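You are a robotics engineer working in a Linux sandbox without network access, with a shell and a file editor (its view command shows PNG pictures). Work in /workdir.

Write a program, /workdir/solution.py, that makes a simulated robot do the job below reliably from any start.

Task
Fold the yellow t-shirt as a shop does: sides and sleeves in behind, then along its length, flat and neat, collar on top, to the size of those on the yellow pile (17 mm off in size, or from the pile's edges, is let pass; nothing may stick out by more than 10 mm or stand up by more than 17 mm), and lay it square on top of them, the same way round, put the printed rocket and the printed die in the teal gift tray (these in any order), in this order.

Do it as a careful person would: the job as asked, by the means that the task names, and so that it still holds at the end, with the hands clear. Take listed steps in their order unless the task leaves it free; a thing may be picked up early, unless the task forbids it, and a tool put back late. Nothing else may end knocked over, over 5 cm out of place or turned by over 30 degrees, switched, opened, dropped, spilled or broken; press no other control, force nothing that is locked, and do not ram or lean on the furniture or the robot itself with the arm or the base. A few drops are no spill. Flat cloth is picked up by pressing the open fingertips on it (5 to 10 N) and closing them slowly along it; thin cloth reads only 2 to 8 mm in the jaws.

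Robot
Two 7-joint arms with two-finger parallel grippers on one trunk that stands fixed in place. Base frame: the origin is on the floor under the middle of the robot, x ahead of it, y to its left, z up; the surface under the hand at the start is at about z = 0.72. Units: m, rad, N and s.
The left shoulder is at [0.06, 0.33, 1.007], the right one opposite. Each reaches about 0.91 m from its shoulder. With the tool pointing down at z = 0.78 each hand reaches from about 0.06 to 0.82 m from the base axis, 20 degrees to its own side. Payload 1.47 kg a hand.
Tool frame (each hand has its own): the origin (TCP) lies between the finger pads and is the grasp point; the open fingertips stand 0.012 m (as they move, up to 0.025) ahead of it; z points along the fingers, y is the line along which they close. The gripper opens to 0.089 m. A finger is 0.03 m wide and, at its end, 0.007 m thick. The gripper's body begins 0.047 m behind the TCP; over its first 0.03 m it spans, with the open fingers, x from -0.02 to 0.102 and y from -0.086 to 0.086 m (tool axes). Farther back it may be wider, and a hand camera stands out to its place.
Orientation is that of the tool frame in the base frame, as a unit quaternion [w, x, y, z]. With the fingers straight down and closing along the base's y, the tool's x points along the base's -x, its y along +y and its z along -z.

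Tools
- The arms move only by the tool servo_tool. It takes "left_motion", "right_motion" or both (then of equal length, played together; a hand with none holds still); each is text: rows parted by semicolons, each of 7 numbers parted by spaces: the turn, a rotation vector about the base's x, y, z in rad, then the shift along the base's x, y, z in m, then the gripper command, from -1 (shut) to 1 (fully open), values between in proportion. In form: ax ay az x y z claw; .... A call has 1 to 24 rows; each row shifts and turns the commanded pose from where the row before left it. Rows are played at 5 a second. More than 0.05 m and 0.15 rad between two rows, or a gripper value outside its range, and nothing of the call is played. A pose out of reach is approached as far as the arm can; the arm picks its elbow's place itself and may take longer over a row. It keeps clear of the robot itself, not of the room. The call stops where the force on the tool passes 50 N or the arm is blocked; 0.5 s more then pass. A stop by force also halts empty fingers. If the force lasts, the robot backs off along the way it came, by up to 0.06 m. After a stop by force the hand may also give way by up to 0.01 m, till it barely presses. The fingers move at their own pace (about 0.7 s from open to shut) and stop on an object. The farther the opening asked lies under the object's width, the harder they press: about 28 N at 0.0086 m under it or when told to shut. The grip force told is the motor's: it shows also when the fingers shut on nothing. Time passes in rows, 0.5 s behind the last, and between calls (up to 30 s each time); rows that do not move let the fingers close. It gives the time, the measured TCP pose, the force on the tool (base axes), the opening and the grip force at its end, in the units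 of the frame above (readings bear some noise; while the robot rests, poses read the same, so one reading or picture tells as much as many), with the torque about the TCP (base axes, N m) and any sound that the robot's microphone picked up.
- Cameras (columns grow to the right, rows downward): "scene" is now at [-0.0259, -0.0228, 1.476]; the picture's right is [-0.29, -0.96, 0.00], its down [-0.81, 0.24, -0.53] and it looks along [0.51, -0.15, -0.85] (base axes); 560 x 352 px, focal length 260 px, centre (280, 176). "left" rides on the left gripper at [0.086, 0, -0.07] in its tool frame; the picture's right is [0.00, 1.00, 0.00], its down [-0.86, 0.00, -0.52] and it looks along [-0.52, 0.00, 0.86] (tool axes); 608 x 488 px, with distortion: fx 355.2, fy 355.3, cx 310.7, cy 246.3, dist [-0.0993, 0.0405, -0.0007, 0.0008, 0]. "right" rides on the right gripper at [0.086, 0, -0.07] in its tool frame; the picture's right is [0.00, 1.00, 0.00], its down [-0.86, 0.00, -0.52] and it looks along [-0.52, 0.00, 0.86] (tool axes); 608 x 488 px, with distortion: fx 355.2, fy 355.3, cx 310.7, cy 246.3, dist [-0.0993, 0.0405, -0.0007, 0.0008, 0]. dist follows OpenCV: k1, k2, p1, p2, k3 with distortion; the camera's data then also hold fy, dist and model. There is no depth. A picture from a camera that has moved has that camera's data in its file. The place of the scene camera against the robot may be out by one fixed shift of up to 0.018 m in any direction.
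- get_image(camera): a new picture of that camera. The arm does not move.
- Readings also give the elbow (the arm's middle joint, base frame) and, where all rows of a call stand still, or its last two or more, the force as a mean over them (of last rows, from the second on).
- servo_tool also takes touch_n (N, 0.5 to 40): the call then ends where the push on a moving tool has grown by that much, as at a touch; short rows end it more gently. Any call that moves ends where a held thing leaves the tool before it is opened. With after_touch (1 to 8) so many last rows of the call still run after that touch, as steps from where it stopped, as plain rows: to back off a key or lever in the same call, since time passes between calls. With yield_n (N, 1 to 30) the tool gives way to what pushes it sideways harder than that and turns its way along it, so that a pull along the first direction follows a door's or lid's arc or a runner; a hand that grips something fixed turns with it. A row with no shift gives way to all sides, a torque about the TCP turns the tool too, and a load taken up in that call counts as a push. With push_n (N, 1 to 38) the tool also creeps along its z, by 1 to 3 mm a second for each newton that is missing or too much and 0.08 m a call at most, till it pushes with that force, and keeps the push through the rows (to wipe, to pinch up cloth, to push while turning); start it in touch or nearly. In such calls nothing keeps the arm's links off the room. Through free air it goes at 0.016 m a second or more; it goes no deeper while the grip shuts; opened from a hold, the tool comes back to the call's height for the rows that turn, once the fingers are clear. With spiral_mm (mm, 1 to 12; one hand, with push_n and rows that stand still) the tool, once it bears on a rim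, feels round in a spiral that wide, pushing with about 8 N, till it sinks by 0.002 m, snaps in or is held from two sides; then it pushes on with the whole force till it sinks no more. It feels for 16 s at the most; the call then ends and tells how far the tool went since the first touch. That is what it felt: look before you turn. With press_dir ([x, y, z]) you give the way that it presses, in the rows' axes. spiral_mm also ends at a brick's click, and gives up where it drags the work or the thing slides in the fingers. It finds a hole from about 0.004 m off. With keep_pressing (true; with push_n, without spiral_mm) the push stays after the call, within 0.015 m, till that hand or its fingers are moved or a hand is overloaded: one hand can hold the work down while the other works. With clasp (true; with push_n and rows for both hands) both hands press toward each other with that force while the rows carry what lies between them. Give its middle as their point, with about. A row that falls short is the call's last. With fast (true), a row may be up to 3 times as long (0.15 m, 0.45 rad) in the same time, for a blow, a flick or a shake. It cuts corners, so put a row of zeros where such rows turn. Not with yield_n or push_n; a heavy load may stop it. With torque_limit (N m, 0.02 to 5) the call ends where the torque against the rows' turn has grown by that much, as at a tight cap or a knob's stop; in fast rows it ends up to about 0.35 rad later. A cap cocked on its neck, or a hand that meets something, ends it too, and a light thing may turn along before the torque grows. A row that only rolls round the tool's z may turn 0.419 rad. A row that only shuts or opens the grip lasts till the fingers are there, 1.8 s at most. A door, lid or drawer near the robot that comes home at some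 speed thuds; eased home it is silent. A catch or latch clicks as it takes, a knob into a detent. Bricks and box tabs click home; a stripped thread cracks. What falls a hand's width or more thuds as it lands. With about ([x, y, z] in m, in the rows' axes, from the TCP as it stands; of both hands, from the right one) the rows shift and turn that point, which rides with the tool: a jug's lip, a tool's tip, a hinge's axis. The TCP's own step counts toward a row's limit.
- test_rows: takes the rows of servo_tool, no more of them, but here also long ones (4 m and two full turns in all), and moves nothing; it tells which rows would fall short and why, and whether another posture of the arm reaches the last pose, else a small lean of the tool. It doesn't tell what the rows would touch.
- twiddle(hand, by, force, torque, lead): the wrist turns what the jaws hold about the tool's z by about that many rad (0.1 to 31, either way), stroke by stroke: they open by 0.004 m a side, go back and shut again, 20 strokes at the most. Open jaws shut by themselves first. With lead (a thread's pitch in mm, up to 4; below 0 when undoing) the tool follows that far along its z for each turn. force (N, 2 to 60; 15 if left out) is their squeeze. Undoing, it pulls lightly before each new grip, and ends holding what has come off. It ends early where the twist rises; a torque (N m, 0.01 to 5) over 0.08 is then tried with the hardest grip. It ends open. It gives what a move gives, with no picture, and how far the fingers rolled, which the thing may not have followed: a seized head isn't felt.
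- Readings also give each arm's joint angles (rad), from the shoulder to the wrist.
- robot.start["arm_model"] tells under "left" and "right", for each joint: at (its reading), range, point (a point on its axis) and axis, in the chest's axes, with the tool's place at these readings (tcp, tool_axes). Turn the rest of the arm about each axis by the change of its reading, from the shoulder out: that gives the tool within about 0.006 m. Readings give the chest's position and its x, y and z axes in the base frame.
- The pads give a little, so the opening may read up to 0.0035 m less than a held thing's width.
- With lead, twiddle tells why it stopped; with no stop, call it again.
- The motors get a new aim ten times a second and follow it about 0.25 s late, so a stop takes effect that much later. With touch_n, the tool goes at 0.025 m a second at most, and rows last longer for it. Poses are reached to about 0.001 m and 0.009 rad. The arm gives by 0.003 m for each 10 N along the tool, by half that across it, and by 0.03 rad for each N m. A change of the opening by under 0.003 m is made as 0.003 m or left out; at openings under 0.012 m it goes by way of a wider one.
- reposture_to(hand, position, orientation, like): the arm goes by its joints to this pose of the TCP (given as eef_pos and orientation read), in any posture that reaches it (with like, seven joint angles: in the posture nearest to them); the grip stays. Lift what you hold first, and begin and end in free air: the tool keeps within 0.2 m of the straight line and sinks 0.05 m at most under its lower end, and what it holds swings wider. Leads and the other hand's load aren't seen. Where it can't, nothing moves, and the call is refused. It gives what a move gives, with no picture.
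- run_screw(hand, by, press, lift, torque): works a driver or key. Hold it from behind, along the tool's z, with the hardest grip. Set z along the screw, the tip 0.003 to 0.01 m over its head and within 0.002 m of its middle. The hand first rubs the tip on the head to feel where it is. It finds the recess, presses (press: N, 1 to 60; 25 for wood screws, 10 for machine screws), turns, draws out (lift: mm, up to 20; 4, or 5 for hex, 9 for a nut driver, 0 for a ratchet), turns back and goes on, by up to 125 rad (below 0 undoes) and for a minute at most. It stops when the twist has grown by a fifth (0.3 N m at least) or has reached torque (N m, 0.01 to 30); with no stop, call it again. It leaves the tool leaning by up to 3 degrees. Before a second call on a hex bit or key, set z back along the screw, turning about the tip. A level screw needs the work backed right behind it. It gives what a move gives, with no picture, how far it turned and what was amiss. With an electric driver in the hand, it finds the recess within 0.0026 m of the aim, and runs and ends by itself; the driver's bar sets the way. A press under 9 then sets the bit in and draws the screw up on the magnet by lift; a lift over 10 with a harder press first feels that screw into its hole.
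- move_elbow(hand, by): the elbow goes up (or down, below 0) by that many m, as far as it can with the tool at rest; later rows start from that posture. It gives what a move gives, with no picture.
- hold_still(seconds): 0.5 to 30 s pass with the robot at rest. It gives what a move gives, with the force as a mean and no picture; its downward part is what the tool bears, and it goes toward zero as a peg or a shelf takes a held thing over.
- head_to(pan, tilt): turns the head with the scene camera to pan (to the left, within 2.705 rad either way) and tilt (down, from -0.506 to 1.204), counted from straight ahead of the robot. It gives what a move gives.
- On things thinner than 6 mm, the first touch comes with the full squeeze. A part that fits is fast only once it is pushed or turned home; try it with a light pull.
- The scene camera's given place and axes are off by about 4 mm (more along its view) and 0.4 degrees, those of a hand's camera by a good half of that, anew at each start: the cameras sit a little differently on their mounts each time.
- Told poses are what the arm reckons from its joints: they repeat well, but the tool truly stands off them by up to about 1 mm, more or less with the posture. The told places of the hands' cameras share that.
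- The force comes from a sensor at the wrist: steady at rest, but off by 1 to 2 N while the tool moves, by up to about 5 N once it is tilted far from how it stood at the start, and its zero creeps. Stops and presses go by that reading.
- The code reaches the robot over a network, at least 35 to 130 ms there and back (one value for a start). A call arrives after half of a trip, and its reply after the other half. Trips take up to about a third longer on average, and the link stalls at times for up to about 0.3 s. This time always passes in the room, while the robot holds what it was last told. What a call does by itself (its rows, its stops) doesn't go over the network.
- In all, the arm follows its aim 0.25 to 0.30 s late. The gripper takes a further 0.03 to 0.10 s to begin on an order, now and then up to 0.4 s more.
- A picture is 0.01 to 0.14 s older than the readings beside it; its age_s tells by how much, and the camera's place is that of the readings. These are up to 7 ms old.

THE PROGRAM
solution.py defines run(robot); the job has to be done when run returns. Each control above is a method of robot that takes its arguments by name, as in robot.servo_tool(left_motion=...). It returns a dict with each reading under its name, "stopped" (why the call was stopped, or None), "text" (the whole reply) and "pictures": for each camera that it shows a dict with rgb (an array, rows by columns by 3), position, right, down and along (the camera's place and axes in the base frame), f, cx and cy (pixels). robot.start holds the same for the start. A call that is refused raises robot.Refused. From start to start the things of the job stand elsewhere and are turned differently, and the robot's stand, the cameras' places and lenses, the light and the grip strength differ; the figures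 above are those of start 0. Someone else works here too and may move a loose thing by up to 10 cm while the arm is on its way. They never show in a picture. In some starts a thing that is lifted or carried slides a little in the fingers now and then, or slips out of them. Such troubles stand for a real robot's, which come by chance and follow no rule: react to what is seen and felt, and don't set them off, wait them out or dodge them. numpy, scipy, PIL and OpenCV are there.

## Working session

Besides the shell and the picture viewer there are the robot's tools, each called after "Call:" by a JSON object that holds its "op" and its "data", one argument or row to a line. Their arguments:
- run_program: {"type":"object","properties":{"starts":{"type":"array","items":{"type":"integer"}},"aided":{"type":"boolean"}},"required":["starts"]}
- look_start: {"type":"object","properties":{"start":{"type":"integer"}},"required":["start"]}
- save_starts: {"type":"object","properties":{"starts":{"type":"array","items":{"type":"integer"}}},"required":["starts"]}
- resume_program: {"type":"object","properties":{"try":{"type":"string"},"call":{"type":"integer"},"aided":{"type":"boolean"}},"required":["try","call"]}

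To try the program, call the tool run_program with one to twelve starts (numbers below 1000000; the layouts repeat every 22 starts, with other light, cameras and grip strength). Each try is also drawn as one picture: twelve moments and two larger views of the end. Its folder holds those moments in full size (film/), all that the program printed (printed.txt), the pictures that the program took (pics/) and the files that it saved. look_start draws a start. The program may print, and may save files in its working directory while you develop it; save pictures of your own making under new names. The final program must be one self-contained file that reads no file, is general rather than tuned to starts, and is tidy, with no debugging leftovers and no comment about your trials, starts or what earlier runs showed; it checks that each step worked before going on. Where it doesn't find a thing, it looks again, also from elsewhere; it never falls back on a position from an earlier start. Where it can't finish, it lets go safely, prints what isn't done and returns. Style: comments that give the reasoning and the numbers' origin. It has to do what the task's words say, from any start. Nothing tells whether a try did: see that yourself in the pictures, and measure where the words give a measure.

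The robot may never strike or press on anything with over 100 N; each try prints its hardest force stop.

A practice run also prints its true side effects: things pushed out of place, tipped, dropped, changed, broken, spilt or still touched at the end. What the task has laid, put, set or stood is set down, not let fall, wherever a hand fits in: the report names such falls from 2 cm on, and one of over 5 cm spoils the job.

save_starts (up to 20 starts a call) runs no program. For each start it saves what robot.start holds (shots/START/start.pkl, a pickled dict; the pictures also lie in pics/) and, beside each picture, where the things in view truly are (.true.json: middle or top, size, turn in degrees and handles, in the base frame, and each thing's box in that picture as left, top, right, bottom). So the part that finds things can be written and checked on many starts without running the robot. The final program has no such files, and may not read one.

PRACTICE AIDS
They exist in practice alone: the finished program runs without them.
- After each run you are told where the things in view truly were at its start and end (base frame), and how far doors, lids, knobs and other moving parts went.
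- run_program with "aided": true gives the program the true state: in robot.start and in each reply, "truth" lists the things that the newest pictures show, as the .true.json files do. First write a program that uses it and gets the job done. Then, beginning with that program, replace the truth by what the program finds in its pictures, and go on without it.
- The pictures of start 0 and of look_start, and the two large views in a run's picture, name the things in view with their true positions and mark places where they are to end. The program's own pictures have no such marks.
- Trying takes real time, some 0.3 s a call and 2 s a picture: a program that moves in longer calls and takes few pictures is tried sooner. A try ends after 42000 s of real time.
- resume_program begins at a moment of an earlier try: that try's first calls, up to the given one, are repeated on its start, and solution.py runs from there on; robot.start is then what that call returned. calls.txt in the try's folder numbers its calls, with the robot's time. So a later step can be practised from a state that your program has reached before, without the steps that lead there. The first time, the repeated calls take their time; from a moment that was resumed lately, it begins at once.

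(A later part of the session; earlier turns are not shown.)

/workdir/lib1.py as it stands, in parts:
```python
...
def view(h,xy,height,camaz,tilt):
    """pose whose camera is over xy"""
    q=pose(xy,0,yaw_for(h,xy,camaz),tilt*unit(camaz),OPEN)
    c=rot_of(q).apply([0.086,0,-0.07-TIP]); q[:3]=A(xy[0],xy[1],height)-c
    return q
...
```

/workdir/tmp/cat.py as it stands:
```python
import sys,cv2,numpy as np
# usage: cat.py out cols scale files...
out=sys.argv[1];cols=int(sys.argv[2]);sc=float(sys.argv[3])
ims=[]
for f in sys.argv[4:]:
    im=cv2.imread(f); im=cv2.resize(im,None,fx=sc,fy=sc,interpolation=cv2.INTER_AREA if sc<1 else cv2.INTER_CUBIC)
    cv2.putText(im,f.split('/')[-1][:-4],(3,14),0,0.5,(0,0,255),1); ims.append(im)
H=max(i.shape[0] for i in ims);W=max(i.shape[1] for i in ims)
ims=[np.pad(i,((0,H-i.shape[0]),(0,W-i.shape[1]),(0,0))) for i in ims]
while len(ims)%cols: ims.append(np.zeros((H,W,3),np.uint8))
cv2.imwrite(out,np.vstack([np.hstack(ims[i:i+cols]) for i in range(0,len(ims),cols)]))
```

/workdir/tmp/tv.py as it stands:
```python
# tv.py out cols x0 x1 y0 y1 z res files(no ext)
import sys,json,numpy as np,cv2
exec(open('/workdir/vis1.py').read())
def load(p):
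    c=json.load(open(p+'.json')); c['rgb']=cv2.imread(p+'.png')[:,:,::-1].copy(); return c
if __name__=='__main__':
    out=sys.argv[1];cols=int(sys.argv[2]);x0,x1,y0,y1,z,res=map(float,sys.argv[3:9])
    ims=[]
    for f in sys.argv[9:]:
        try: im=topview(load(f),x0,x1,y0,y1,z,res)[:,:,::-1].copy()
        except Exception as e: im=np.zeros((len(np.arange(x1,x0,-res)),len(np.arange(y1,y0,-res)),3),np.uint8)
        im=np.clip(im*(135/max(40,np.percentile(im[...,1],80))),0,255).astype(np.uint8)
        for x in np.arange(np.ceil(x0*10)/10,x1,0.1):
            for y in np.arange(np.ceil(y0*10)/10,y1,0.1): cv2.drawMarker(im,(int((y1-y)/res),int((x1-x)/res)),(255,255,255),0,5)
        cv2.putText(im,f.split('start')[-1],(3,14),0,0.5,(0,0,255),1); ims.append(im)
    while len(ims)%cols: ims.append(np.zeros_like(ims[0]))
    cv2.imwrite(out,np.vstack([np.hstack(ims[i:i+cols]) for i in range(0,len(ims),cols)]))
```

Call:
{"op": "run_program", "data": {
  "starts": [18,40,62,84,3,19,14,4,16,20,9,7],
  "aided": true
}}

```text
start 18: the program ran to its end; ended at 11 s after 43 calls; force stops 0; side effects: none; picture: runs/008_start18/film.png
truly, at the start (base frame, m): yellow t-shirt middle [0.496, -0.15, 0.722], its own corners (two of the hem, then the upper outer ends) [[0.265, 0.017, 0.722], [0.265, -0.316, 0.722], [0.611, -0.402, 0.723], [0.611, 0.103, 0.723]], the middle of its top edge [0.699, -0.15, 0.722], 100% lying open; printed rocket middle [0.262, 0.197, 0.751], turned 175.0 degrees; teal gift tray top [0.453, 0.156, 0.724], turned -103.0 degrees; printed die middle [0.341, 0.052, 0.734], turned -80.0 degrees; teal gift tray middle [0.453, 0.156, 0.735], turned -103.0 degrees
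truly, at the end (base frame, m): yellow t-shirt middle [0.496, -0.15, 0.722], its own corners (two of the hem, then the upper outer ends) [[0.265, 0.017, 0.722], [0.265, -0.316, 0.722], [0.611, -0.402, 0.723], [0.611, 0.103, 0.723]], the middle of its top edge [0.699, -0.15, 0.722], 100% lying open; printed rocket middle [0.262, 0.197, 0.751], turned 175.0 degrees; teal gift tray top [0.453, 0.156, 0.724], turned -103.0 degrees; printed die middle [0.341, 0.052, 0.734], turned -80.0 degrees; teal gift tray middle [0.453, 0.156, 0.735], turned -103.0 degrees; folded yellow t-shirt middle [0.472, -0.544, 0.751], turned -87.0 degrees; folded yellow t-shirt middle [0.482, -0.538, 0.73], turned -90.0 degrees

start 40: the program ran to its end; ended at 11 s after 43 calls; force stops 0; side effects: none; picture: runs/008_start40/film.png
truly, at the start (base frame, m): yellow t-shirt middle [0.496, -0.15, 0.722], its own corners (two of the hem, then the upper outer ends) [[0.265, 0.017, 0.722], [0.265, -0.316, 0.722], [0.611, -0.402, 0.723], [0.611, 0.103, 0.723]], the middle of its top edge [0.699, -0.15, 0.722], 100% lying open; printed rocket middle [0.262, 0.197, 0.751], turned 175.0 degrees; teal gift tray top [0.453, 0.156, 0.724], turned -103.0 degrees; printed die middle [0.341, 0.052, 0.734], turned -80.0 degrees; teal gift tray middle [0.453, 0.156, 0.735], turned -103.0 degrees
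truly, at the end (base frame, m): yellow t-shirt middle [0.496, -0.15, 0.722], its own corners (two of the hem, then the upper outer ends) [[0.265, 0.017, 0.722], [0.265, -0.316, 0.722], [0.611, -0.402, 0.723], [0.611, 0.103, 0.723]], the middle of its top edge [0.699, -0.15, 0.722], 100% lying open; printed rocket middle [0.262, 0.197, 0.751], turned 175.0 degrees; teal gift tray top [0.453, 0.156, 0.724], turned -103.0 degrees; printed die middle [0.341, 0.052, 0.734], turned -80.0 degrees; teal gift tray middle [0.453, 0.156, 0.735], turned -103.0 degrees; folded yellow t-shirt middle [0.472, -0.544, 0.751], turned -87.0 degrees; folded yellow t-shirt middle [0.482, -0.538, 0.73], turned -90.0 degrees

start 62: the program ran to its end; ended at 7 s after 43 calls; force stops 0; side effects: none; picture: runs/008_start62/film.png
truly, at the start (base frame, m): yellow t-shirt middle [0.496, -0.15, 0.722], its own corners (two of the hem, then the upper outer ends) [[0.265, 0.017, 0.722], [0.265, -0.316, 0.722], [0.611, -0.402, 0.723], [0.611, 0.103, 0.723]], the middle of its top edge [0.699, -0.15, 0.722], 100% lying open; printed rocket middle [0.262, 0.197, 0.751], turned 175.0 degrees; teal gift tray top [0.453, 0.156, 0.724], turned -103.0 degrees; printed die middle [0.341, 0.052, 0.734], turned -80.0 degrees; teal gift tray middle [0.453, 0.156, 0.735], turned -103.0 degrees
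truly, at the end (base frame, m): yellow t-shirt middle [0.496, -0.15, 0.722], its own corners (two of the hem, then the upper outer ends) [[0.265, 0.017, 0.722], [0.265, -0.316, 0.722], [0.611, -0.402, 0.723], [0.611, 0.103, 0.723]], the middle of its top edge [0.699, -0.15, 0.722], 100% lying open; printed rocket middle [0.262, 0.197, 0.751], turned 175.0 degrees; teal gift tray top [0.453, 0.156, 0.724], turned -103.0 degrees; printed die middle [0.341, 0.052, 0.734], turned -80.0 degrees; teal gift tray middle [0.453, 0.156, 0.735], turned -103.0 degrees; folded yellow t-shirt middle [0.472, -0.544, 0.751], turned -87.0 degrees; folded yellow t-shirt middle [0.482, -0.538, 0.73], turned -90.0 degrees

start 84: the program ran to its end; ended at 10 s after 43 calls; force stops 0; side effects: none; picture: runs/008_start84/film.png
truly, at the start (base frame, m): yellow t-shirt middle [0.496, -0.15, 0.722], its own corners (two of the hem, then the upper outer ends) [[0.265, 0.017, 0.722], [0.265, -0.316, 0.722], [0.611, -0.402, 0.723], [0.611, 0.102, 0.723]], the middle of its top edge [0.699, -0.15, 0.722], 100% lying open; printed rocket middle [0.262, 0.197, 0.751], turned 175.0 degrees; teal gift tray top [0.453, 0.156, 0.724], turned -103.0 degrees; printed die middle [0.341, 0.052, 0.734], turned -80.0 degrees; teal gift tray middle [0.453, 0.156, 0.735], turned -103.0 degrees
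truly, at the end (base frame, m): yellow t-shirt middle [0.496, -0.15, 0.722], its own corners (two of the hem, then the upper outer ends) [[0.265, 0.017, 0.722], [0.265, -0.316, 0.722], [0.611, -0.402, 0.723], [0.611, 0.102, 0.723]], the middle of its top edge [0.699, -0.15, 0.722], 100% lying open; printed rocket middle [0.262, 0.197, 0.751], turned 175.0 degrees; teal gift tray top [0.453, 0.156, 0.724], turned -103.0 degrees; printed die middle [0.341, 0.052, 0.734], turned -80.0 degrees; teal gift tray middle [0.453, 0.156, 0.735], turned -103.0 degrees; folded yellow t-shirt middle [0.471, -0.544, 0.751], turned -87.0 degrees; folded yellow t-shirt middle [0.482, -0.538, 0.73], turned -90.0 degrees

start 3: the program ran to its end; ended at 34 s after 24 calls; force stops 0; side effects: none; picture: runs/008_start3/film.png
truly, at the start (base frame, m): yellow t-shirt middle [0.54, 0.139, 0.722], its own corners (two of the hem, then the upper outer ends) [[0.77, -0.03, 0.722], [0.773, 0.303, 0.722], [0.428, 0.392, 0.723], [0.422, -0.112, 0.723]], the middle of its top edge [0.337, 0.141, 0.722], 100% lying open; printed rocket middle [0.793, -0.246, 0.751], turned 92.0 degrees; teal gift tray top [0.579, -0.3, 0.724], turned -163.0 degrees; printed die middle [0.727, -0.092, 0.734], turned -22.0 degrees; teal gift tray middle [0.579, -0.3, 0.735], turned -163.0 degrees
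truly, at the end (base frame, m): yellow t-shirt middle [0.54, 0.139, 0.722], its own corners (two of the hem, then the upper outer ends) [[0.77, -0.03, 0.722], [0.773, 0.303, 0.722], [0.428, 0.392, 0.723], [0.422, -0.112, 0.723]], the middle of its top edge [0.337, 0.141, 0.722], 100% lying open; printed rocket middle [0.793, -0.246, 0.751], turned 92.0 degrees; teal gift tray top [0.579, -0.3, 0.724], turned -163.0 degrees; printed die middle [0.727, -0.092, 0.734], turned -22.0 degrees; folded yellow t-shirt middle [0.74, 0.579, 0.751], turned 88.0 degrees; folded yellow t-shirt middle [0.733, 0.577, 0.73], turned 86.0 degrees; teal gift tray middle [0.579, -0.3, 0.735], turned -163.0 degrees

start 19: the program ran to its end; ended at 35 s after 24 calls; force stops 0; side effects: none; picture: runs/008_start19/film.png
truly, at the start (base frame, m): yellow t-shirt middle [0.55, -0.247, 0.722], its own corners (two of the hem, then the upper outer ends) [[0.319, -0.08, 0.722], [0.318, -0.413, 0.722], [0.665, -0.499, 0.723], [0.665, 0.005, 0.723]], the middle of its top edge [0.753, -0.247, 0.722], 100% lying open; printed rocket middle [0.404, 0.224, 0.751], turned -169.0 degrees; teal gift tray top [0.703, 0.107, 0.724], turned -124.0 degrees; printed die middle [0.571, 0.123, 0.734], turned 48.0 degrees; teal gift tray middle [0.703, 0.107, 0.735], turned -124.0 degrees
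truly, at the end (base frame, m): yellow t-shirt middle [0.55, -0.247, 0.722], its own corners (two of the hem, then the upper outer ends) [[0.319, -0.08, 0.722], [0.318, -0.413, 0.722], [0.665, -0.499, 0.723], [0.665, 0.005, 0.723]], the middle of its top edge [0.753, -0.247, 0.722], 100% lying open; printed rocket middle [0.404, 0.224, 0.751], turned -169.0 degrees; teal gift tray top [0.703, 0.107, 0.724], turned -124.0 degrees; printed die middle [0.571, 0.123, 0.734], turned 48.0 degrees; folded yellow t-shirt middle [0.657, -0.66, 0.751], turned -83.0 degrees; folded yellow t-shirt middle [0.66, -0.654, 0.73], turned -86.0 degrees; teal gift tray middle [0.703, 0.107, 0.735], turned -124.0 degrees

start 14: the program crashed; ended at 18 s after 12 calls; force stops 0; side effects: none; picture: runs/008_start14/film.png
truly, at the start (base frame, m): yellow t-shirt middle [0.464, -0.149, 0.722], its own corners (two of the hem, then the upper outer ends) [[0.233, 0.018, 0.722], [0.232, -0.315, 0.722], [0.578, -0.401, 0.723], [0.58, 0.103, 0.723]], the middle of its top edge [0.667, -0.149, 0.722], 100% lying open; printed rocket middle [0.407, 0.195, 0.751], turned -94.0 degrees; teal gift tray top [0.554, 0.191, 0.724], turned -96.0 degrees; printed die middle [0.303, 0.084, 0.734], turned 93.0 degrees; teal gift tray middle [0.554, 0.191, 0.735], turned -96.0 degrees
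truly, at the end (base frame, m): yellow t-shirt middle [0.464, -0.149, 0.722], its own corners (two of the hem, then the upper outer ends) [[0.233, 0.018, 0.722], [0.232, -0.315, 0.722], [0.578, -0.401, 0.723], [0.58, 0.103, 0.723]], the middle of its top edge [0.667, -0.149, 0.722], 100% lying open; printed rocket middle [0.407, 0.195, 0.751], turned -94.0 degrees; teal gift tray top [0.554, 0.191, 0.724], turned -96.0 degrees; printed die middle [0.303, 0.084, 0.734], turned 93.0 degrees; folded yellow t-shirt middle [0.524, -0.583, 0.751], turned -96.0 degrees; folded yellow t-shirt middle [0.536, -0.586, 0.73], turned -99.0 degrees; teal gift tray middle [0.554, 0.191, 0.735], turned -96.0 degrees
Traceback (most recent call last):
  File "solution.py", line 183, in run
    c,an=pile_look(b,P,c-A(0.06,0),'a2')
         ~~~~~~~~~^^^^^^^^^^^^^^^^^^^^^^
  File "solution.py", line 153, in pile_look
    b.go(**{P:up(b.q[P],h=max(0.12,b.q[P][2]))})
    ~~~~^^^^^^^^^^^^^^^^^^^^^^^^^^^^^^^^^^^^^^^^
  File "solution.py", line 73, in go
    if bad: raise RuntimeError('fell short '+str(tag))
            ^^^^^^^^^^^^^^^^^^^^^^^^^^^^^^^^^^^^^^^^^^
RuntimeError: fell short None

start 4: the program ran to its end; ended at 36 s after 24 calls; force stops 0; side effects: none; picture: runs/008_start4/film.png
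truly, at the start (base frame, m): yellow t-shirt middle [0.607, 0.274, 0.722], its own corners (two of the hem, then the upper outer ends) [[0.848, 0.121, 0.722], [0.828, 0.454, 0.722], [0.477, 0.518, 0.723], [0.508, 0.015, 0.723]], the middle of its top edge [0.404, 0.261, 0.722], 100% lying open; printed rocket middle [0.648, -0.04, 0.751], turned 0.0 degrees; teal gift tray top [0.53, -0.119, 0.724], turned 11.0 degrees; printed die middle [0.669, 0.046, 0.734], turned -153.0 degrees; teal gift tray middle [0.53, -0.119, 0.735], turned 11.0 degrees
truly, at the end (base frame, m): yellow t-shirt middle [0.607, 0.274, 0.722], its own corners (two of the hem, then the upper outer ends) [[0.848, 0.121, 0.722], [0.828, 0.454, 0.722], [0.477, 0.518, 0.723], [0.508, 0.015, 0.723]], the middle of its top edge [0.404, 0.261, 0.722], 100% lying open; printed rocket middle [0.648, -0.04, 0.751], turned 0.0 degrees; teal gift tray top [0.53, -0.119, 0.724], turned 11.0 degrees; printed die middle [0.669, 0.046, 0.734], turned -153.0 degrees; folded yellow t-shirt middle [0.607, 0.721, 0.751], turned 105.0 degrees; folded yellow t-shirt middle [0.599, 0.709, 0.73], turned 103.0 degrees; teal gift tray middle [0.53, -0.119, 0.735], turned 11.0 degrees

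start 16: the program ran to its end; ended at 38 s after 27 calls; force stops 0; side effects: none; picture: runs/008_start16/film.png
truly, at the start (base frame, m): yellow t-shirt middle [0.679, 0.131, 0.722], its own corners (two of the hem, then the upper outer ends) [[0.914, -0.031, 0.722], [0.907, 0.302, 0.722], [0.559, 0.381, 0.723], [0.569, -0.124, 0.723]], the middle of its top edge [0.476, 0.127, 0.722], 100% lying open; printed rocket middle [0.711, -0.183, 0.751], turned 158.0 degrees; teal gift tray top [0.588, -0.238, 0.724], turned 94.0 degrees; printed die middle [0.744, -0.108, 0.734], turned -54.0 degrees; teal gift tray middle [0.588, -0.238, 0.735], turned 94.0 degrees
truly, at the end (base frame, m): yellow t-shirt middle [0.679, 0.131, 0.722], its own corners (two of the hem, then the upper outer ends) [[0.914, -0.031, 0.722], [0.907, 0.302, 0.722], [0.559, 0.381, 0.723], [0.569, -0.124, 0.723]], the middle of its top edge [0.476, 0.127, 0.722], 100% lying open; printed rocket middle [0.711, -0.183, 0.751], turned 158.0 degrees; teal gift tray top [0.588, -0.238, 0.724], turned 94.0 degrees; printed die middle [0.744, -0.108, 0.734], turned -54.0 degrees; folded yellow t-shirt middle [0.636, 0.57, 0.751], turned 73.0 degrees; folded yellow t-shirt middle [0.63, 0.57, 0.73], turned 71.0 degrees; teal gift tray middle [0.588, -0.238, 0.735], turned 94.0 degrees; wax rag middle [0.55, 0.97, 0.903], its own corners [[0.485, 1.036, 0.901], [0.484, 1.03, 0.903], [0.488, 1.031, 0.904], [0.491, 1.034, 0.906]], 27% lying open

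start 20: the program ran to its end; ended at 40 s after 27 calls; force stops 0; side effects: none; picture: runs/008_start20/film.png
truly, at the start (base frame, m): yellow t-shirt middle [0.628, 0.146, 0.722], its own corners (two of the hem, then the upper outer ends) [[0.853, -0.028, 0.722], [0.865, 0.304, 0.722], [0.522, 0.402, 0.723], [0.504, -0.102, 0.723]], the middle of its top edge [0.425, 0.153, 0.722], 100% lying open; printed rocket middle [0.699, -0.322, 0.751], turned -139.0 degrees; teal gift tray top [0.502, -0.225, 0.724], turned 81.0 degrees; printed die middle [0.756, -0.187, 0.734], turned -45.0 degrees
truly, at the end (base frame, m): yellow t-shirt middle [0.628, 0.146, 0.722], its own corners (two of the hem, then the upper outer ends) [[0.853, -0.028, 0.722], [0.865, 0.304, 0.722], [0.522, 0.402, 0.723], [0.504, -0.102, 0.723]], the middle of its top edge [0.425, 0.153, 0.722], 100% lying open; printed rocket middle [0.699, -0.322, 0.751], turned -139.0 degrees; teal gift tray top [0.502, -0.225, 0.724], turned 81.0 degrees; printed die middle [0.756, -0.187, 0.734], turned -45.0 degrees; folded yellow t-shirt middle [0.633, 0.608, 0.751], turned 109.0 degrees; folded yellow t-shirt middle [0.628, 0.602, 0.73], turned 107.0 degrees

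start 9: the program ran to its end; ended at 38 s after 27 calls; force stops 0; side effects: none; picture: runs/008_start9/film.png
truly, at the start (base frame, m): yellow t-shirt middle [0.574, 0.241, 0.722], its own corners (two of the hem, then the upper outer ends) [[0.795, 0.062, 0.722], [0.815, 0.394, 0.722], [0.474, 0.5, 0.723], [0.445, -0.004, 0.723]], the middle of its top edge [0.371, 0.253, 0.722], 100% lying open; printed rocket middle [0.618, 0.003, 0.751], turned -72.0 degrees; teal gift tray top [0.504, -0.152, 0.724], turned 108.0 degrees; printed die middle [0.676, -0.121, 0.734], turned -53.0 degrees; teal gift tray middle [0.504, -0.152, 0.735], turned 108.0 degrees
truly, at the end (base frame, m): yellow t-shirt middle [0.574, 0.241, 0.722], its own corners (two of the hem, then the upper outer ends) [[0.795, 0.062, 0.722], [0.815, 0.394, 0.722], [0.474, 0.5, 0.723], [0.445, -0.004, 0.723]], the middle of its top edge [0.371, 0.253, 0.722], 100% lying open; printed rocket middle [0.618, 0.003, 0.751], turned -72.0 degrees; teal gift tray top [0.504, -0.152, 0.724], turned 108.0 degrees; printed die middle [0.676, -0.121, 0.734], turned -53.0 degrees; folded yellow t-shirt middle [0.665, 0.688, 0.751], turned 80.0 degrees; folded yellow t-shirt middle [0.659, 0.692, 0.73], turned 77.0 degrees; teal gift tray middle [0.504, -0.152, 0.735], turned 108.0 degrees

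start 7: the program ran to its end; ended at 38 s after 27 calls; force stops 0; side effects: none; picture: runs/008_start7/film.png
truly, at the start (base frame, m): yellow t-shirt middle [0.626, -0.239, 0.722], its own corners (two of the hem, then the upper outer ends) [[0.401, -0.064, 0.722], [0.389, -0.397, 0.722], [0.731, -0.495, 0.723], [0.75, 0.009, 0.723]], the middle of its top edge [0.829, -0.247, 0.722], 100% lying open; printed rocket middle [0.43, 0.232, 0.751], turned -167.0 degrees; teal gift tray top [0.566, 0.166, 0.724], turned -90.0 degrees; printed die middle [0.397, 0.003, 0.734], turned 22.0 degrees; teal gift tray middle [0.566, 0.166, 0.735], turned -90.0 degrees
truly, at the end (base frame, m): yellow t-shirt middle [0.626, -0.239, 0.722], its own corners (two of the hem, then the upper outer ends) [[0.401, -0.064, 0.722], [0.389, -0.397, 0.722], [0.731, -0.495, 0.723], [0.75, 0.009, 0.723]], the middle of its top edge [0.829, -0.247, 0.722], 100% lying open; printed rocket middle [0.43, 0.232, 0.751], turned -167.0 degrees; teal gift tray top [0.566, 0.166, 0.724], turned -90.0 degrees; printed die middle [0.397, 0.003, 0.734], turned 22.0 degrees; folded yellow t-shirt middle [0.64, -0.632, 0.751], turned -101.0 degrees; folded yellow t-shirt middle [0.636, -0.635, 0.73], turned -104.0 degrees; teal gift tray middle [0.566, 0.166, 0.735], turned -90.0 degrees
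```

```bash
cd /workdir; for s in 3 19 14 4 16 20 9 7; do echo "== $s"; P=l; case $s in 19|14|7) P=r;; esac; grep -E "^(PILE|TEXT|SHORT)" runs/008_start$s/log.txt | cut -c1-200 | grep -v "picture"; grep -A2 -E "^(touch|press|drag|contact|pushed)" runs/008_start$s/log.txt | grep "^    $P" | sed 's/ o=.*//'; done; head -c 2500 runs/008_start18/log.txt
```

```text
== 3
PILE a0 728.2 577.4 175 214 -4.3
PILE a1 729.8 575.9 176 211 -5.4
TEXT ["stopped in row 7 (left hand): the force on the tool changed by as much as was asked; the commanded pose now lies on the row's line, as far along as the tool got"]
PILE a2 681.3 576.4 175 210 -4.0
PILE a3 743.3 578.3 175 211 -1.2
    l q=[0.73  0.577 0.042 3.492 0.093 0.035] err=[0. 0. 0.] F=[0.0, -0.1, -0.6]
    l q=[0.73  0.577 0.037 3.49  0.095 0.035] err=[0.  0.  1.8] F=[-1.5, -0.4, 3.6]
    l q=[0.675 0.577 0.037 3.49  0.105 0.039] err=[0. 0. 3.] F=[3.9, 0.5, 6.0]
    l q=[ 0.577  0.584  0.001  3.073  0.152 -0.009] err=[0.001 0.214 0.536] F=[-2.2, 0.0, 1.8]
    l q=[ 0.612  0.582  0.002  3.075  0.152 -0.007] err=[0.386 1.177 1.635] F=[-3.5, 0.4, 3.4]
== 19
PILE a0 639.3 -670.5 216 178 6.1
PILE a1 641.2 -670.1 217 178 6.8
TEXT ["stopped in row 7 (right hand): the force on the tool changed by as much as was asked; the commanded pose now lies on the row's line, as far along as the tool got"]
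PILE a2 604.3 -670.4 222 178 5.8
PILE a3 659.3 -660.0 216 179 8.2
    r q=[ 0.641 -0.67   0.041 -3.67   0.006 -0.002] err=[0. 0. 0.] F=[-0.2, 0.0, -0.2]
    r q=[ 0.641 -0.67   0.039 -3.67   0.005 -0.003] err=[0.  0.  0.9] F=[-0.6, 0.5, 1.8]
    r q=[ 0.581 -0.67   0.038 -3.668  0.007 -0.004] err=[0.   0.   1.35] F=[1.9, -0.4, 2.7]
    r q=[ 0.501 -0.681  0.001 -3.039  0.145  0.017] err=[ 0.713 -0.082  1.215] F=[-1.9, 0.4, 2.1]
    r q=[ 0.535 -0.678  0.003 -3.039  0.145  0.017] err=[ 0.39  -0.189  2.915] F=[-3.9, -0.1, 5.7]
== 14
PILE a0 569.5 -583.1 179 215 -5.4
PILE a1 570.4 -582.4 179 216 -5.6
TEXT ["stopped in row 7 (right hand): the force on the tool changed by as much as was asked; the commanded pose now lies on the row's line, as far along as the tool got"]
TEXT ['stopped in row 3 (right hand): the held thing left the tool; the commanded pose is now the measured one']
SHORT None t=18.1 real=61 stopped in row 3 (right hand): the held thing left the tool; the commanded pose is now the measured one 
    r q=[ 0.571 -0.582  0.041 -3.6    0.002  0.001] err=[0.  0.  0.1] F=[-0.1, 0.0, 0.2]
    r q=[ 0.571 -0.583  0.036 -3.601  0.002  0.001] err=[0.  0.  4.5] F=[-3.2, 1.3, 9.0]
    r q=[ 0.518 -0.584  0.036 -3.6    0.021  0.001] err=[0.   0.   6.65] F=[6.5, -0.1, 13.3]
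== 4
PILE a0 599.5 701.3 216 176 12.5
PILE a1 601.5 703.2 214 175 13.0
TEXT ["stopped in row 8 (left hand): the force on the tool changed by as much as was asked; the commanded pose now lies on the row's line, as far along as the tool got"]
PILE a2 550.4 703.0 213 175 12.9
PILE a3 608.3 721.8 212 176 15.5
    l q=[ 0.602  0.703  0.029  3.745 -0.002 -0.001] err=[0. 0. 0.] F=[0.0, 0.0, 0.0]
    l q=[0.602 0.703 0.025 3.747 0.    0.   ] err=[0. 0. 2.] F=[-1.8, -1.3, 4.0]
    l q=[ 0.544  0.703  0.024  3.747  0.006 -0.   ] err=[0.   0.   2.75] F=[3.1, 0.8, 5.5]
    l q=[0.449 0.68  0.002 3.371 0.151 0.032] err=[1.265 0.476 1.745] F=[-0.9, 0.5, 0.4]
    l q=[0.483 0.688 0.002 3.371 0.149 0.035] err=[0.587 0.763 2.239] F=[-2.2, -0.1, 3.5]
== 16
PILE a0 635.9 560.6 178 216 -20.1
PILE a1 635.7 561.1 178 216 -20.0
PILE a2 494.5 612.4 178 215 -19.1
PILE a3 638.5 567.7 178 215 -16.1
    l q=[ 0.735  0.525  0.002  2.796  0.185 -0.073] err=[0.718 0.142 1.484] F=[1.4, -0.2, 1.3]
    l q=[ 0.617  0.567  0.001  2.796  0.185 -0.073] err=[-0.304 -0.464  0.184] F=[0.8, 0.0, 0.7]
    l q=[ 0.395  0.646  0.001  2.807  0.138 -0.052] err=[ 0.174 -0.608  0.717] F=[-0.8, 0.2, 1.5]
    l q=[ 0.513  0.606  0.002  2.813  0.141 -0.044] err=[0.113 0.617 1.619] F=[-2.3, 1.9, 4.3]
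== 20
PILE a0 649.1 588.6 214 177 9.6
PILE a1 649.6 588.3 214 178 9.5
PILE a2 492.4 563.5 217 177 9.5
PILE a3 631.3 609.9 214 175 20.3
    l q=[0.753 0.605 0.006 3.316 0.424 0.076] err=[-0.298 -1.084  1.68 ] F=[2.0, 0.0, 2.2]
    l q=[0.629 0.585 0.006 3.316 0.426 0.078] err=[-0.487  0.073  1.801] F=[2.6, 1.2, 3.1]
    l q=[0.389 0.546 0.001 3.306 0.145 0.022] err=[-0.041 -0.046  0.515] F=[-0.7, 0.4, 1.5]
    l q=[0.512 0.568 0.002 3.46  0.144 0.027] err=[0.257 0.77  1.514] F=[-2.3, -0.3, 3.9]
== 9
PILE a0 671.7 680.6 179 218 -12.1
PILE a1 673.1 680.0 179 217 -12.6
PILE a2 521.5 716.1 179 225 -12.5
PILE a3 671.1 689.8 178 217 -8.5
    l q=[ 0.776  0.657  0.007  2.922  0.563 -0.127] err=[ 0.192 -0.545  0.465] F=[1.5, -0.2, 2.2]
    l q=[ 0.655  0.682  0.009  2.92   0.566 -0.128] err=[ 1.347 -2.044  2.597] F=[3.6, -0.5, 5.0]
    l q=[ 0.418  0.739  0.001  2.924  0.143 -0.034] err=[-0.551  0.02   1.118] F=[-1.5, -0.3, 1.1]
    l q=[ 0.541  0.712  0.004  2.927  0.146 -0.028] err=[-0.042  0.049  3.323] F=[-2.9, 0.5, 4.4]
== 7
PILE a0 647.7 -647.4 177 214 -20.5
PILE a1 649.8 -650.2 177 216 -19.7
PILE a2 497.2 -600.8 177 225 -16.3
PILE a3 640.6 -631.7 177 215 -10.8
    r q=[ 0.749 -0.687  0.009 -3.493  0.534 -0.192] err=[ 0.301 -0.891  2.784] F=[2.0, -1.4, 3.4]
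    r q=[ 0.633 -0.644  0.01  -3.485  0.536 -0.196] err=[ 2.311 -0.351  4.326] F=[3.9, -0.8, 6.3]
    r q=[ 0.397 -0.571  0.    -3.421  0.142 -0.038] err=[ 0.246  0.15  -0.082] F=[0.4, 0.2, 0.0]
    r q=[ 0.517 -0.605  0.002 -3.419  0.149 -0.031] err=[0.666 1.211 2.037] F=[-3.4, 1.2, 6.6]
ofar1 xc0.45 y0.05 h0.005 sp0 ly0 (1.7s) every row is in reach
ofar1 xc0.45 y0.05 h0.005 sp0 ly0.2 (0.6s) every row is in reach
ofar1 xc0.45 y0.05 h0.005 sp0.1 ly0 (0.6s) every row is in reach
ofar1 xc0.45 y0.05 h0.005 sp0.1 ly0.2 (0.5s) every row is in reach
ofar1 xc0.45 y0.05 h0.005 sp0.2 ly0 (0.5s) every row is in reach
ofar1 xc0.45 y0.05 h0.005 sp0.2 ly0.2 (0.5s) every row is in reach
ofar1 xc0.45 y0.05 h0.22 sp0 ly0 (1.4s) every row is in reach
ofar1 xc0.45 y0.05 h0.22 sp0 ly0.2 (0.5s) every row is in reach
ofar1 xc0.45 y0.05 h0.22 sp0.1 ly0 (0.5s) every row is in reach
ofar1 xc0.45 y0.05 h0.22 sp0.1 ly0.2 (0.7s) every row is in reach
ofar1 xc0.45 y0.05 h0.22 sp0.2 ly0 (0.7s) every row is in reach
ofar1 xc0.45 y0.05 h0.22 sp0.2 ly0.2 (0.7s) every row is in reach
ofar1 xc0.45 y-0.03 h0.005 sp0 ly0 (1.6s) every row is in reach
ofar1 xc0.45 y-0.03 h0.005 sp0 ly0.2 (0.7s) every row is in reach
ofar1 xc0.45 y-0.03 h0.005 sp0.1 ly0 (0.7s) every row is in reach
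ofar1 xc0.45 y-0.03 h0.005 sp0.1 ly0.2 (0.6s) every row is in reach
ofar1 xc0.45 y-0.03 h0.005 sp0.2 ly0 (0.6s) every row is in reach
ofar1 xc0.45 y-0.03 h0.005 sp0.2 ly0.2 (0.6s) every row is in reach
ofar1 xc0.45 y-0.03 h0.22 sp0 ly0 (1.6s) every row is in reach
ofar1 xc0.45 y-0.03 h0.22 sp0 ly0.2 (0.6s) every row is in reach
ofar1 xc0.45 y-0.03 h0.22 sp0.1 ly0 (0.6s) every row is in reach
ofar1 xc0.45 y-0.03 h0.22 sp0.1 ly0.2 (0.7s) every row is in reach
ofar1 xc0.45 y-0.03 h0.22 sp0.2 ly0 (0.5s) every row is in reach
ofar1 xc0.45 y-0.03 h0.22 sp0.2 ly0.2 (0.7s) every row is in reach
ofar1 xc0.45 y-0.11 h0.005 sp0 ly0 (1.4s) every row is in reach
ofar1 xc0.45 y-0.11 h0.005 sp0 ly0.2 (0.5s) every row is in reach
ofar1 xc0.45 y-0.11 h0.005 sp0.1 ly0 (0.7s) every row is in reach
ofar1 xc0.45 y-0.11 h0.005 sp0.1 ly0.2 (0.5s) every row is in reach
ofar1 xc0.45 y-0.11 h0.005 sp0.2 ly0 (0.6s) every row is in reach
ofar1 xc0.45 y-0.11 h0.005 sp0.2 ly0.2 (0.7s) every row is in reach
ofar1 xc0.45 y-0.11 h0.22 sp0 ly0 (1.6s) every row is in reach
ofar1 xc0.45 y-0.11 h0.22 sp0 ly0.2 (0.6s) every row is in reach
ofar1 xc0.45 y-0.11 h0.22 sp0.1 ly0 (0.5s) every row is in reach
ofar1 xc0.45 y-0.11 h0.22 sp0.1 ly0.2 (0.5s) every row is in reach
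ofar1 xc0.45 y-0.11 h0.22 sp0.2 ly0 (0.5s) every row is in reach
ofar1 xc0.45 y-0.11 h0.22 sp0.2 ly0.2 (0.6s) every row is in reach
ofar1 xc0.45 y-0.22 h0.005 sp0 ly0 (0.6s) every row is in reach
ofar1 xc0.45 y-0.22 h0.005 sp0 ly0.2 (0.7s) every row is in reach
ofar1 xc0.45
```

```bash
cd /workdir; for s in 18 40 62 84; do echo "== $s $(grep -c 'every row' runs/008_start$s/log.txt) ok"; grep -v "every row" runs/008_start$s/log.txt | cut -c1-260 | head -12; done; python3 tmp/cat.py tmp/a.png 4 0.6 runs/008_start{16,9,7,3}/a1.png runs/008_start16/p*.png
```

```text
== 18 40 ok
ofar1 xc0.45 y-0.22 h0.005 sp0.1 ly0 (1.9s) left hand would fall short: row 3 (row 3: the arm is stretched; short by 0.02 m and 0.0 rad; no clear posture reaches the last pose from here; it does with the tool turned by [-0.524, 0.0, 0.052] rad about the base a
ofar1 xc0.45 y-0.22 h0.005 sp0.2 ly0 (2.0s) left hand would fall short: row 3 (row 3: the arm is stretched; short by 0.055 m and 0.0 rad; no clear posture reaches the last pose from here; it does with the tool turned by [-0.506, 0.0, 0.105] rad about the base 
== 40 35 ok
ofar0 xc0.45 y0.05 h0.005 sp0 ly0 (3.0s) left hand would fall short: row 3 (row 3: the arm would meet the other arm; short by 0.025 m and 0.0 rad; another posture of the arm reaches the last pose)
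ofar0 xc0.45 y0.05 h0.22 sp0 ly0 (3.2s) left hand would fall short: row 3 (row 3: the arm would meet the other arm; short by 0.021 m and 0.0 rad; another posture of the arm reaches the last pose)
ofar0 xc0.45 y-0.03 h0.005 sp0 ly0 (3.4s) left hand would fall short: row 3 (row 3: the arm would meet the other arm; short by 0.036 m and 0.0 rad; another posture of the arm reaches the last pose)
ofar0 xc0.45 y-0.03 h0.22 sp0 ly0 (2.6s) left hand would fall short: row 3 (row 3: the arm would meet the other arm; short by 0.029 m and 0.0 rad; another posture of the arm reaches the last pose)
ofar0 xc0.45 y-0.11 h0.005 sp0 ly0 (2.9s) left hand would fall short: row 3 (row 3: the arm would meet the other arm; short by 0.044 m and 0.0 rad; another posture of the arm reaches the last pose)
ofar0 xc0.45 y-0.11 h0.22 sp0 ly0 (3.3s) left hand would fall short: row 3 (row 3: the arm would meet the other arm; short by 0.034 m and 0.0 rad; another posture of the arm reaches the last pose)
ofar0 xc0.45 y-0.22 h0.005 sp0 ly0 (3.4s) left hand would fall short: row 3 (row 3: the arm would meet the other arm; short by 0.03 m and 0.0 rad; no clear posture reaches the last pose from here; it does with the tool turned by [-0.262, 0.0, 0.0] rad about th
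== 62 35 ok
ofar1 xc0.51 y-0.11 h0.22 sp0.1 ly0 (1.4s) left hand would fall short: row 3 (row 3: the arm is stretched; short by 0.02 m and 0.0 rad; no clear posture reaches the last pose from here; it does with the tool turned by [-0.192, -0.192, 0.017] rad about the base
ofar1 xc0.51 y-0.11 h0.22 sp0.2 ly0 (1.2s) left hand would fall short: row 3 (row 3: the arm is stretched; short by 0.056 m and 0.0 rad; no clear posture reaches the last pose from here; it does with the tool turned by [0.0, -0.524, 0.0] rad about the base axe
ofar1 xc0.51 y-0.22 h0.005 sp0 ly0 (1.3s) left hand would fall short: row 3 (row 3: the arm is stretched; short by 0.058 m and 0.0 rad; no clear posture reaches the last pose from here)
ofar1 xc0.51 y-0.22 h0.005 sp0.1 ly0 (1.4s) left hand would fall short: row 3 (row 3: the arm is stretched; short by 0.101 m and 0.0 rad; no clear posture reaches the last pose from here)
ofar1 xc0.51 y-0.22 h0.005 sp0.1 ly0.2 (1.5s) left hand would fall short: row 3 (row 3: the arm is stretched; short by 0.027 m and 0.0 rad; no clear posture reaches the last pose from here; it does with the tool turned by [-0.367, -0.367, 0.105] rad about the 
ofar1 xc0.51 y-0.22 h0.005 sp0.2 ly0 (1.4s) left hand would fall short: row 3 (row 3: the arm is stretched; short by 0.154 m and 0.0 rad; no clear posture reaches the last pose from here; it does with the tool turned by [-0.367, -0.367, 0.07] rad about the bas
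ofar1 xc0.51 y-0.22 h0.005 sp0.2 ly0.2 (1.6s) left hand would fall short: row 3 (row 3: the arm is stretched; short by 0.072 m and 0.0 rad; no clear posture reaches the last pose from here; it does with the tool turned by [-0.349, -0.349, 0.14] rad about the b
== 84 35 ok
ofar0 xc0.51 y0.05 h0.005 sp0 ly0 (4.2s) left hand would fall short: row 3 (row 3: the arm would meet the other arm; short by 0.011 m and 0.0 rad; another posture of the arm reaches the last pose)
ofar0 xc0.51 y0.05 h0.22 sp0 ly0 (3.8s) left hand would fall short: row 3 (row 3: the arm would meet the other arm; short by 0.019 m and 0.0 rad; another posture of the arm reaches the last pose)
ofar0 xc0.51 y-0.03 h0.005 sp0 ly0 (3.1s) left hand would fall short: row 3 (row 3: the arm would meet the other arm; short by 0.02 m and 0.0 rad; another posture of the arm reaches the last pose)
ofar0 xc0.51 y-0.03 h0.22 sp0 ly0 (3.2s) left hand would fall short: row 3 (row 3: the arm would meet the other arm; short by 0.028 m and 0.0 rad; another posture of the arm reaches the last pose)
ofar0 xc0.51 y-0.11 h0.005 sp0 ly0 (3.3s) left hand would fall short: row 3 (row 3: the arm would meet the other arm; short by 0.03 m and 0.0 rad; another posture of the arm reaches the last pose)
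ofar0 xc0.51 y-0.11 h0.22 sp0 ly0 (3.4s) left hand would fall short: row 3 (row 3: the arm would meet the other arm; short by 0.038 m and 0.0 rad; another posture of the arm reaches the last pose)
ofar0 xc0.51 y-0.11 h0.22 sp0.2 ly0 (2.3s) left hand would fall short: row 3 (row 3: the arm would meet the other arm; short by 0.007 m and 0.0 rad; another posture of the arm reaches the last pose)
```

View /workdir/tmp/a.png

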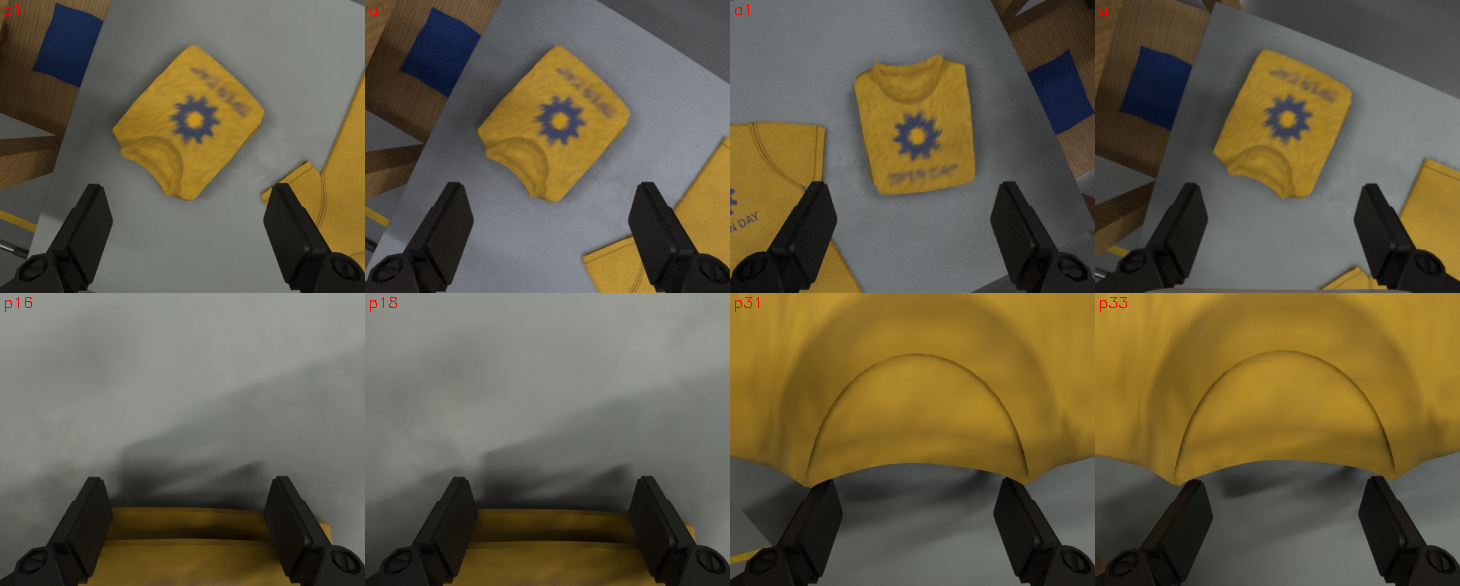

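```bash
cd /workdir
python3 tmp/tv.py tmp/a.png 3 0.32 0.56 -0.46 0.04 0.73 0.001 runs/007_start{18,40,62,84,106,128,150,172,194,216,238,260}/v2; for s in 18 40 62 84 106 128 150 172 194 216 238 260; do echo $s $(head -1 runs/007_start$s/log.txt | cut -c1-120) $(grep "TRUTH v2" runs/007_start$s/log.txt | sed 's/.*top_z/top/;s/, .lies.*//'); done
```

```text
18 {'cuff': 0, 'rel2': 0.0, 'top3': 0.075, 'd4': 0.032, 't4': 0.35, 'd': 0.018, 't2': 0.0, 'op3': 'i', 'op4': 'A'} top': 0.758
40 {'cuff': 0, 'rel2': 0.0, 'top3': 0.075, 'd4': 0.032, 't4': 0.35, 'd': 0.025, 't2': 0.0, 'op3': 'i', 'op4': 'B'} top': 0.752
62 {'cuff': 0, 'rel2': 0.0, 'top3': 0.075, 'd4': 0.032, 't4': 0.35, 'd': 0.018, 't2': 0.12, 'op3': 'ii', 'op4': 'A'} top': 0.76
84 {'cuff': 0, 'rel2': 0.0, 'top3': 0.075, 'd4': 0.032, 't4': 0.35, 'd': 0.025, 't2': 0.12, 'op3': 'ii', 'op4': 'B'} top': 0.748
106 {'cuff': 1, 'rel2': 0.0, 'top3': 0.13, 'd4': 0.032, 't4': 0.35, 'd': 0.018, 't2': 0.0, 'op3': 'i', 'op4': 'A'} top': 0.75
128 {'cuff': 1, 'rel2': 0.0, 'top3': 0.13, 'd4': 0.032, 't4': 0.35, 'd': 0.025, 't2': 0.12, 'op3': 'ii', 'op4': 'A'} top': 0.75
150 {'cuff': 1, 'rel2': 0.0, 'top3': 0.075, 'd4': 0.032, 't4': 0.15, 'd': 0.014, 't2': 0.12, 'op3': 'i', 'op4': 'A'} top': 0.749
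172 {'cuff': 0, 'rel2': 0.0, 'top3': 0.075, 'd4': 0.032, 't4': 0.15, 'd': 0.022, 't2': 0.25, 'op3': 'ii', 'op4': 'A'} top': 0.76
194 {'cuff': 0, 'rel2': 0.4, 'top3': 0.04, 'd4': 0.045, 't4': 0.35, 'd': 0.022, 't2': 0.12, 'op3': 'i', 'op4': 'A'} top': 0.746
216 {'cuff': 1, 'rel2': 0.4, 'top3': 0.04, 'd4': 0.032, 't4': 0.35, 'd': 0.022, 't2': 0.0, 'op3': 'ii', 'op4': 'B'} top': 0.754
238 {'cuff': 0, 'rel2': 0.0, 'top3': 0.075, 'd4': 0.022, 't4': 0.5, 'd': 0.03, 't2': 0.12, 'op3': 'i', 'op4': 'A'} top': 0.745
260 {'cuff': 0, 'rel2': 0.0, 'top3': 0.075, 'd4': 0.045, 't4': 0.35, 'd': 0.014, 't2': 0.0, 'op3': 'ii', 'op4': 'A'} top': 0.753
```

View /workdir/tmp/a.png

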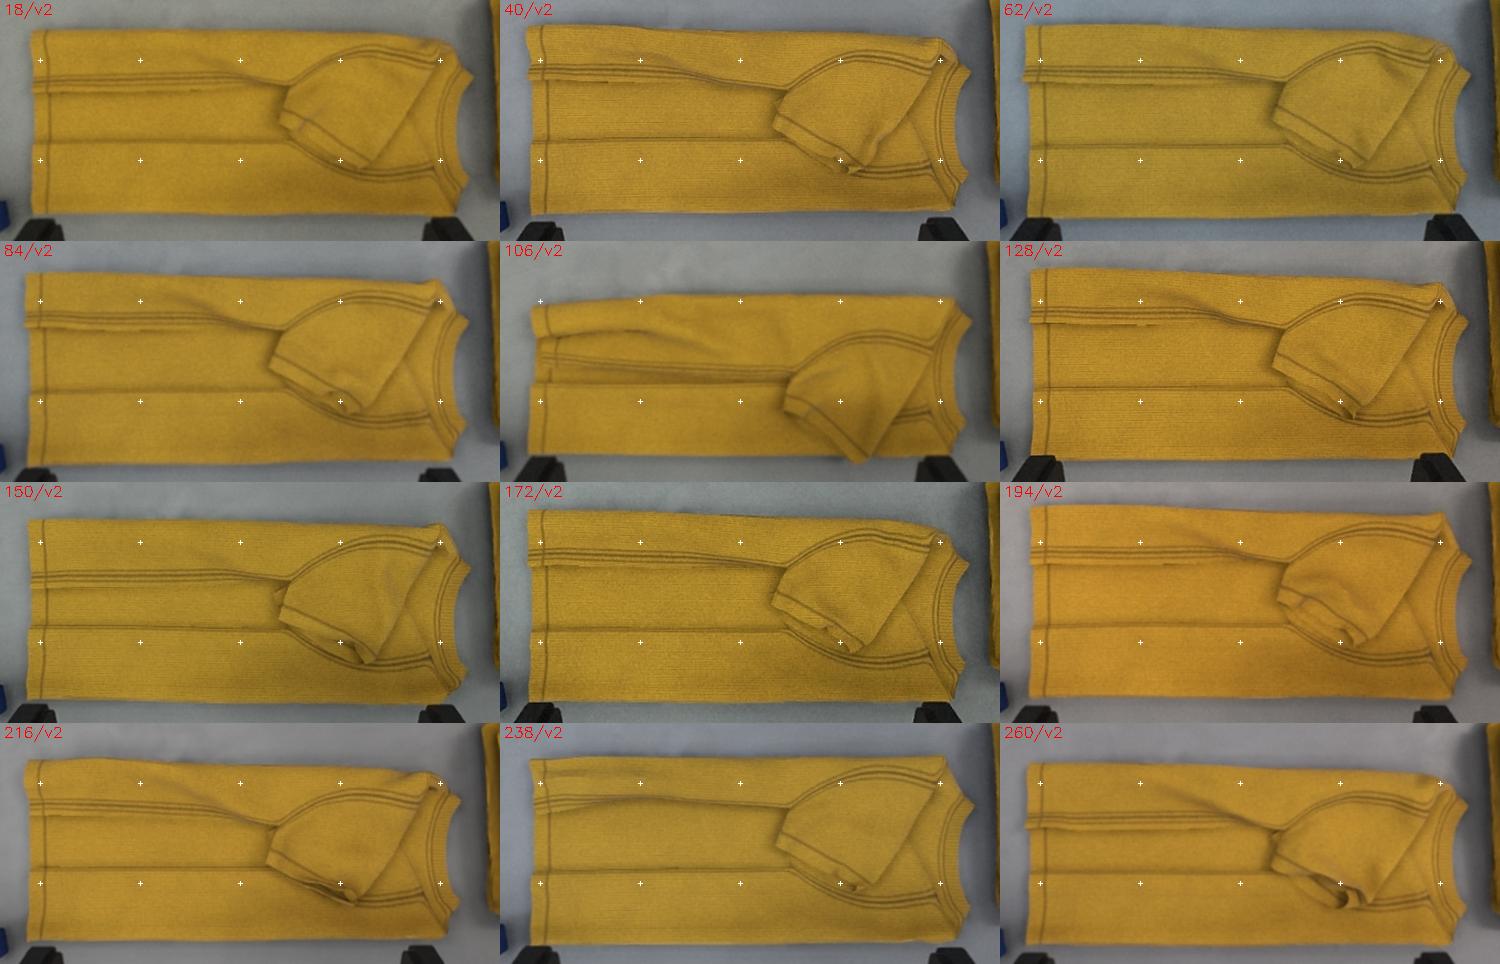

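```bash
cd /workdir; python3 tmp/cat.py tmp/a.png 3 0.85 runs/007_start260/{l4,l5,r6}.png runs/007_start62/{l4,l5,r6}.png; python3 tmp/tv.py tmp/b.png 2 0.33 0.73 -0.46 0.04 0.73 0.0007 runs/007_start260/v1 runs/007_start260/v2
```

```text
(no output)
```

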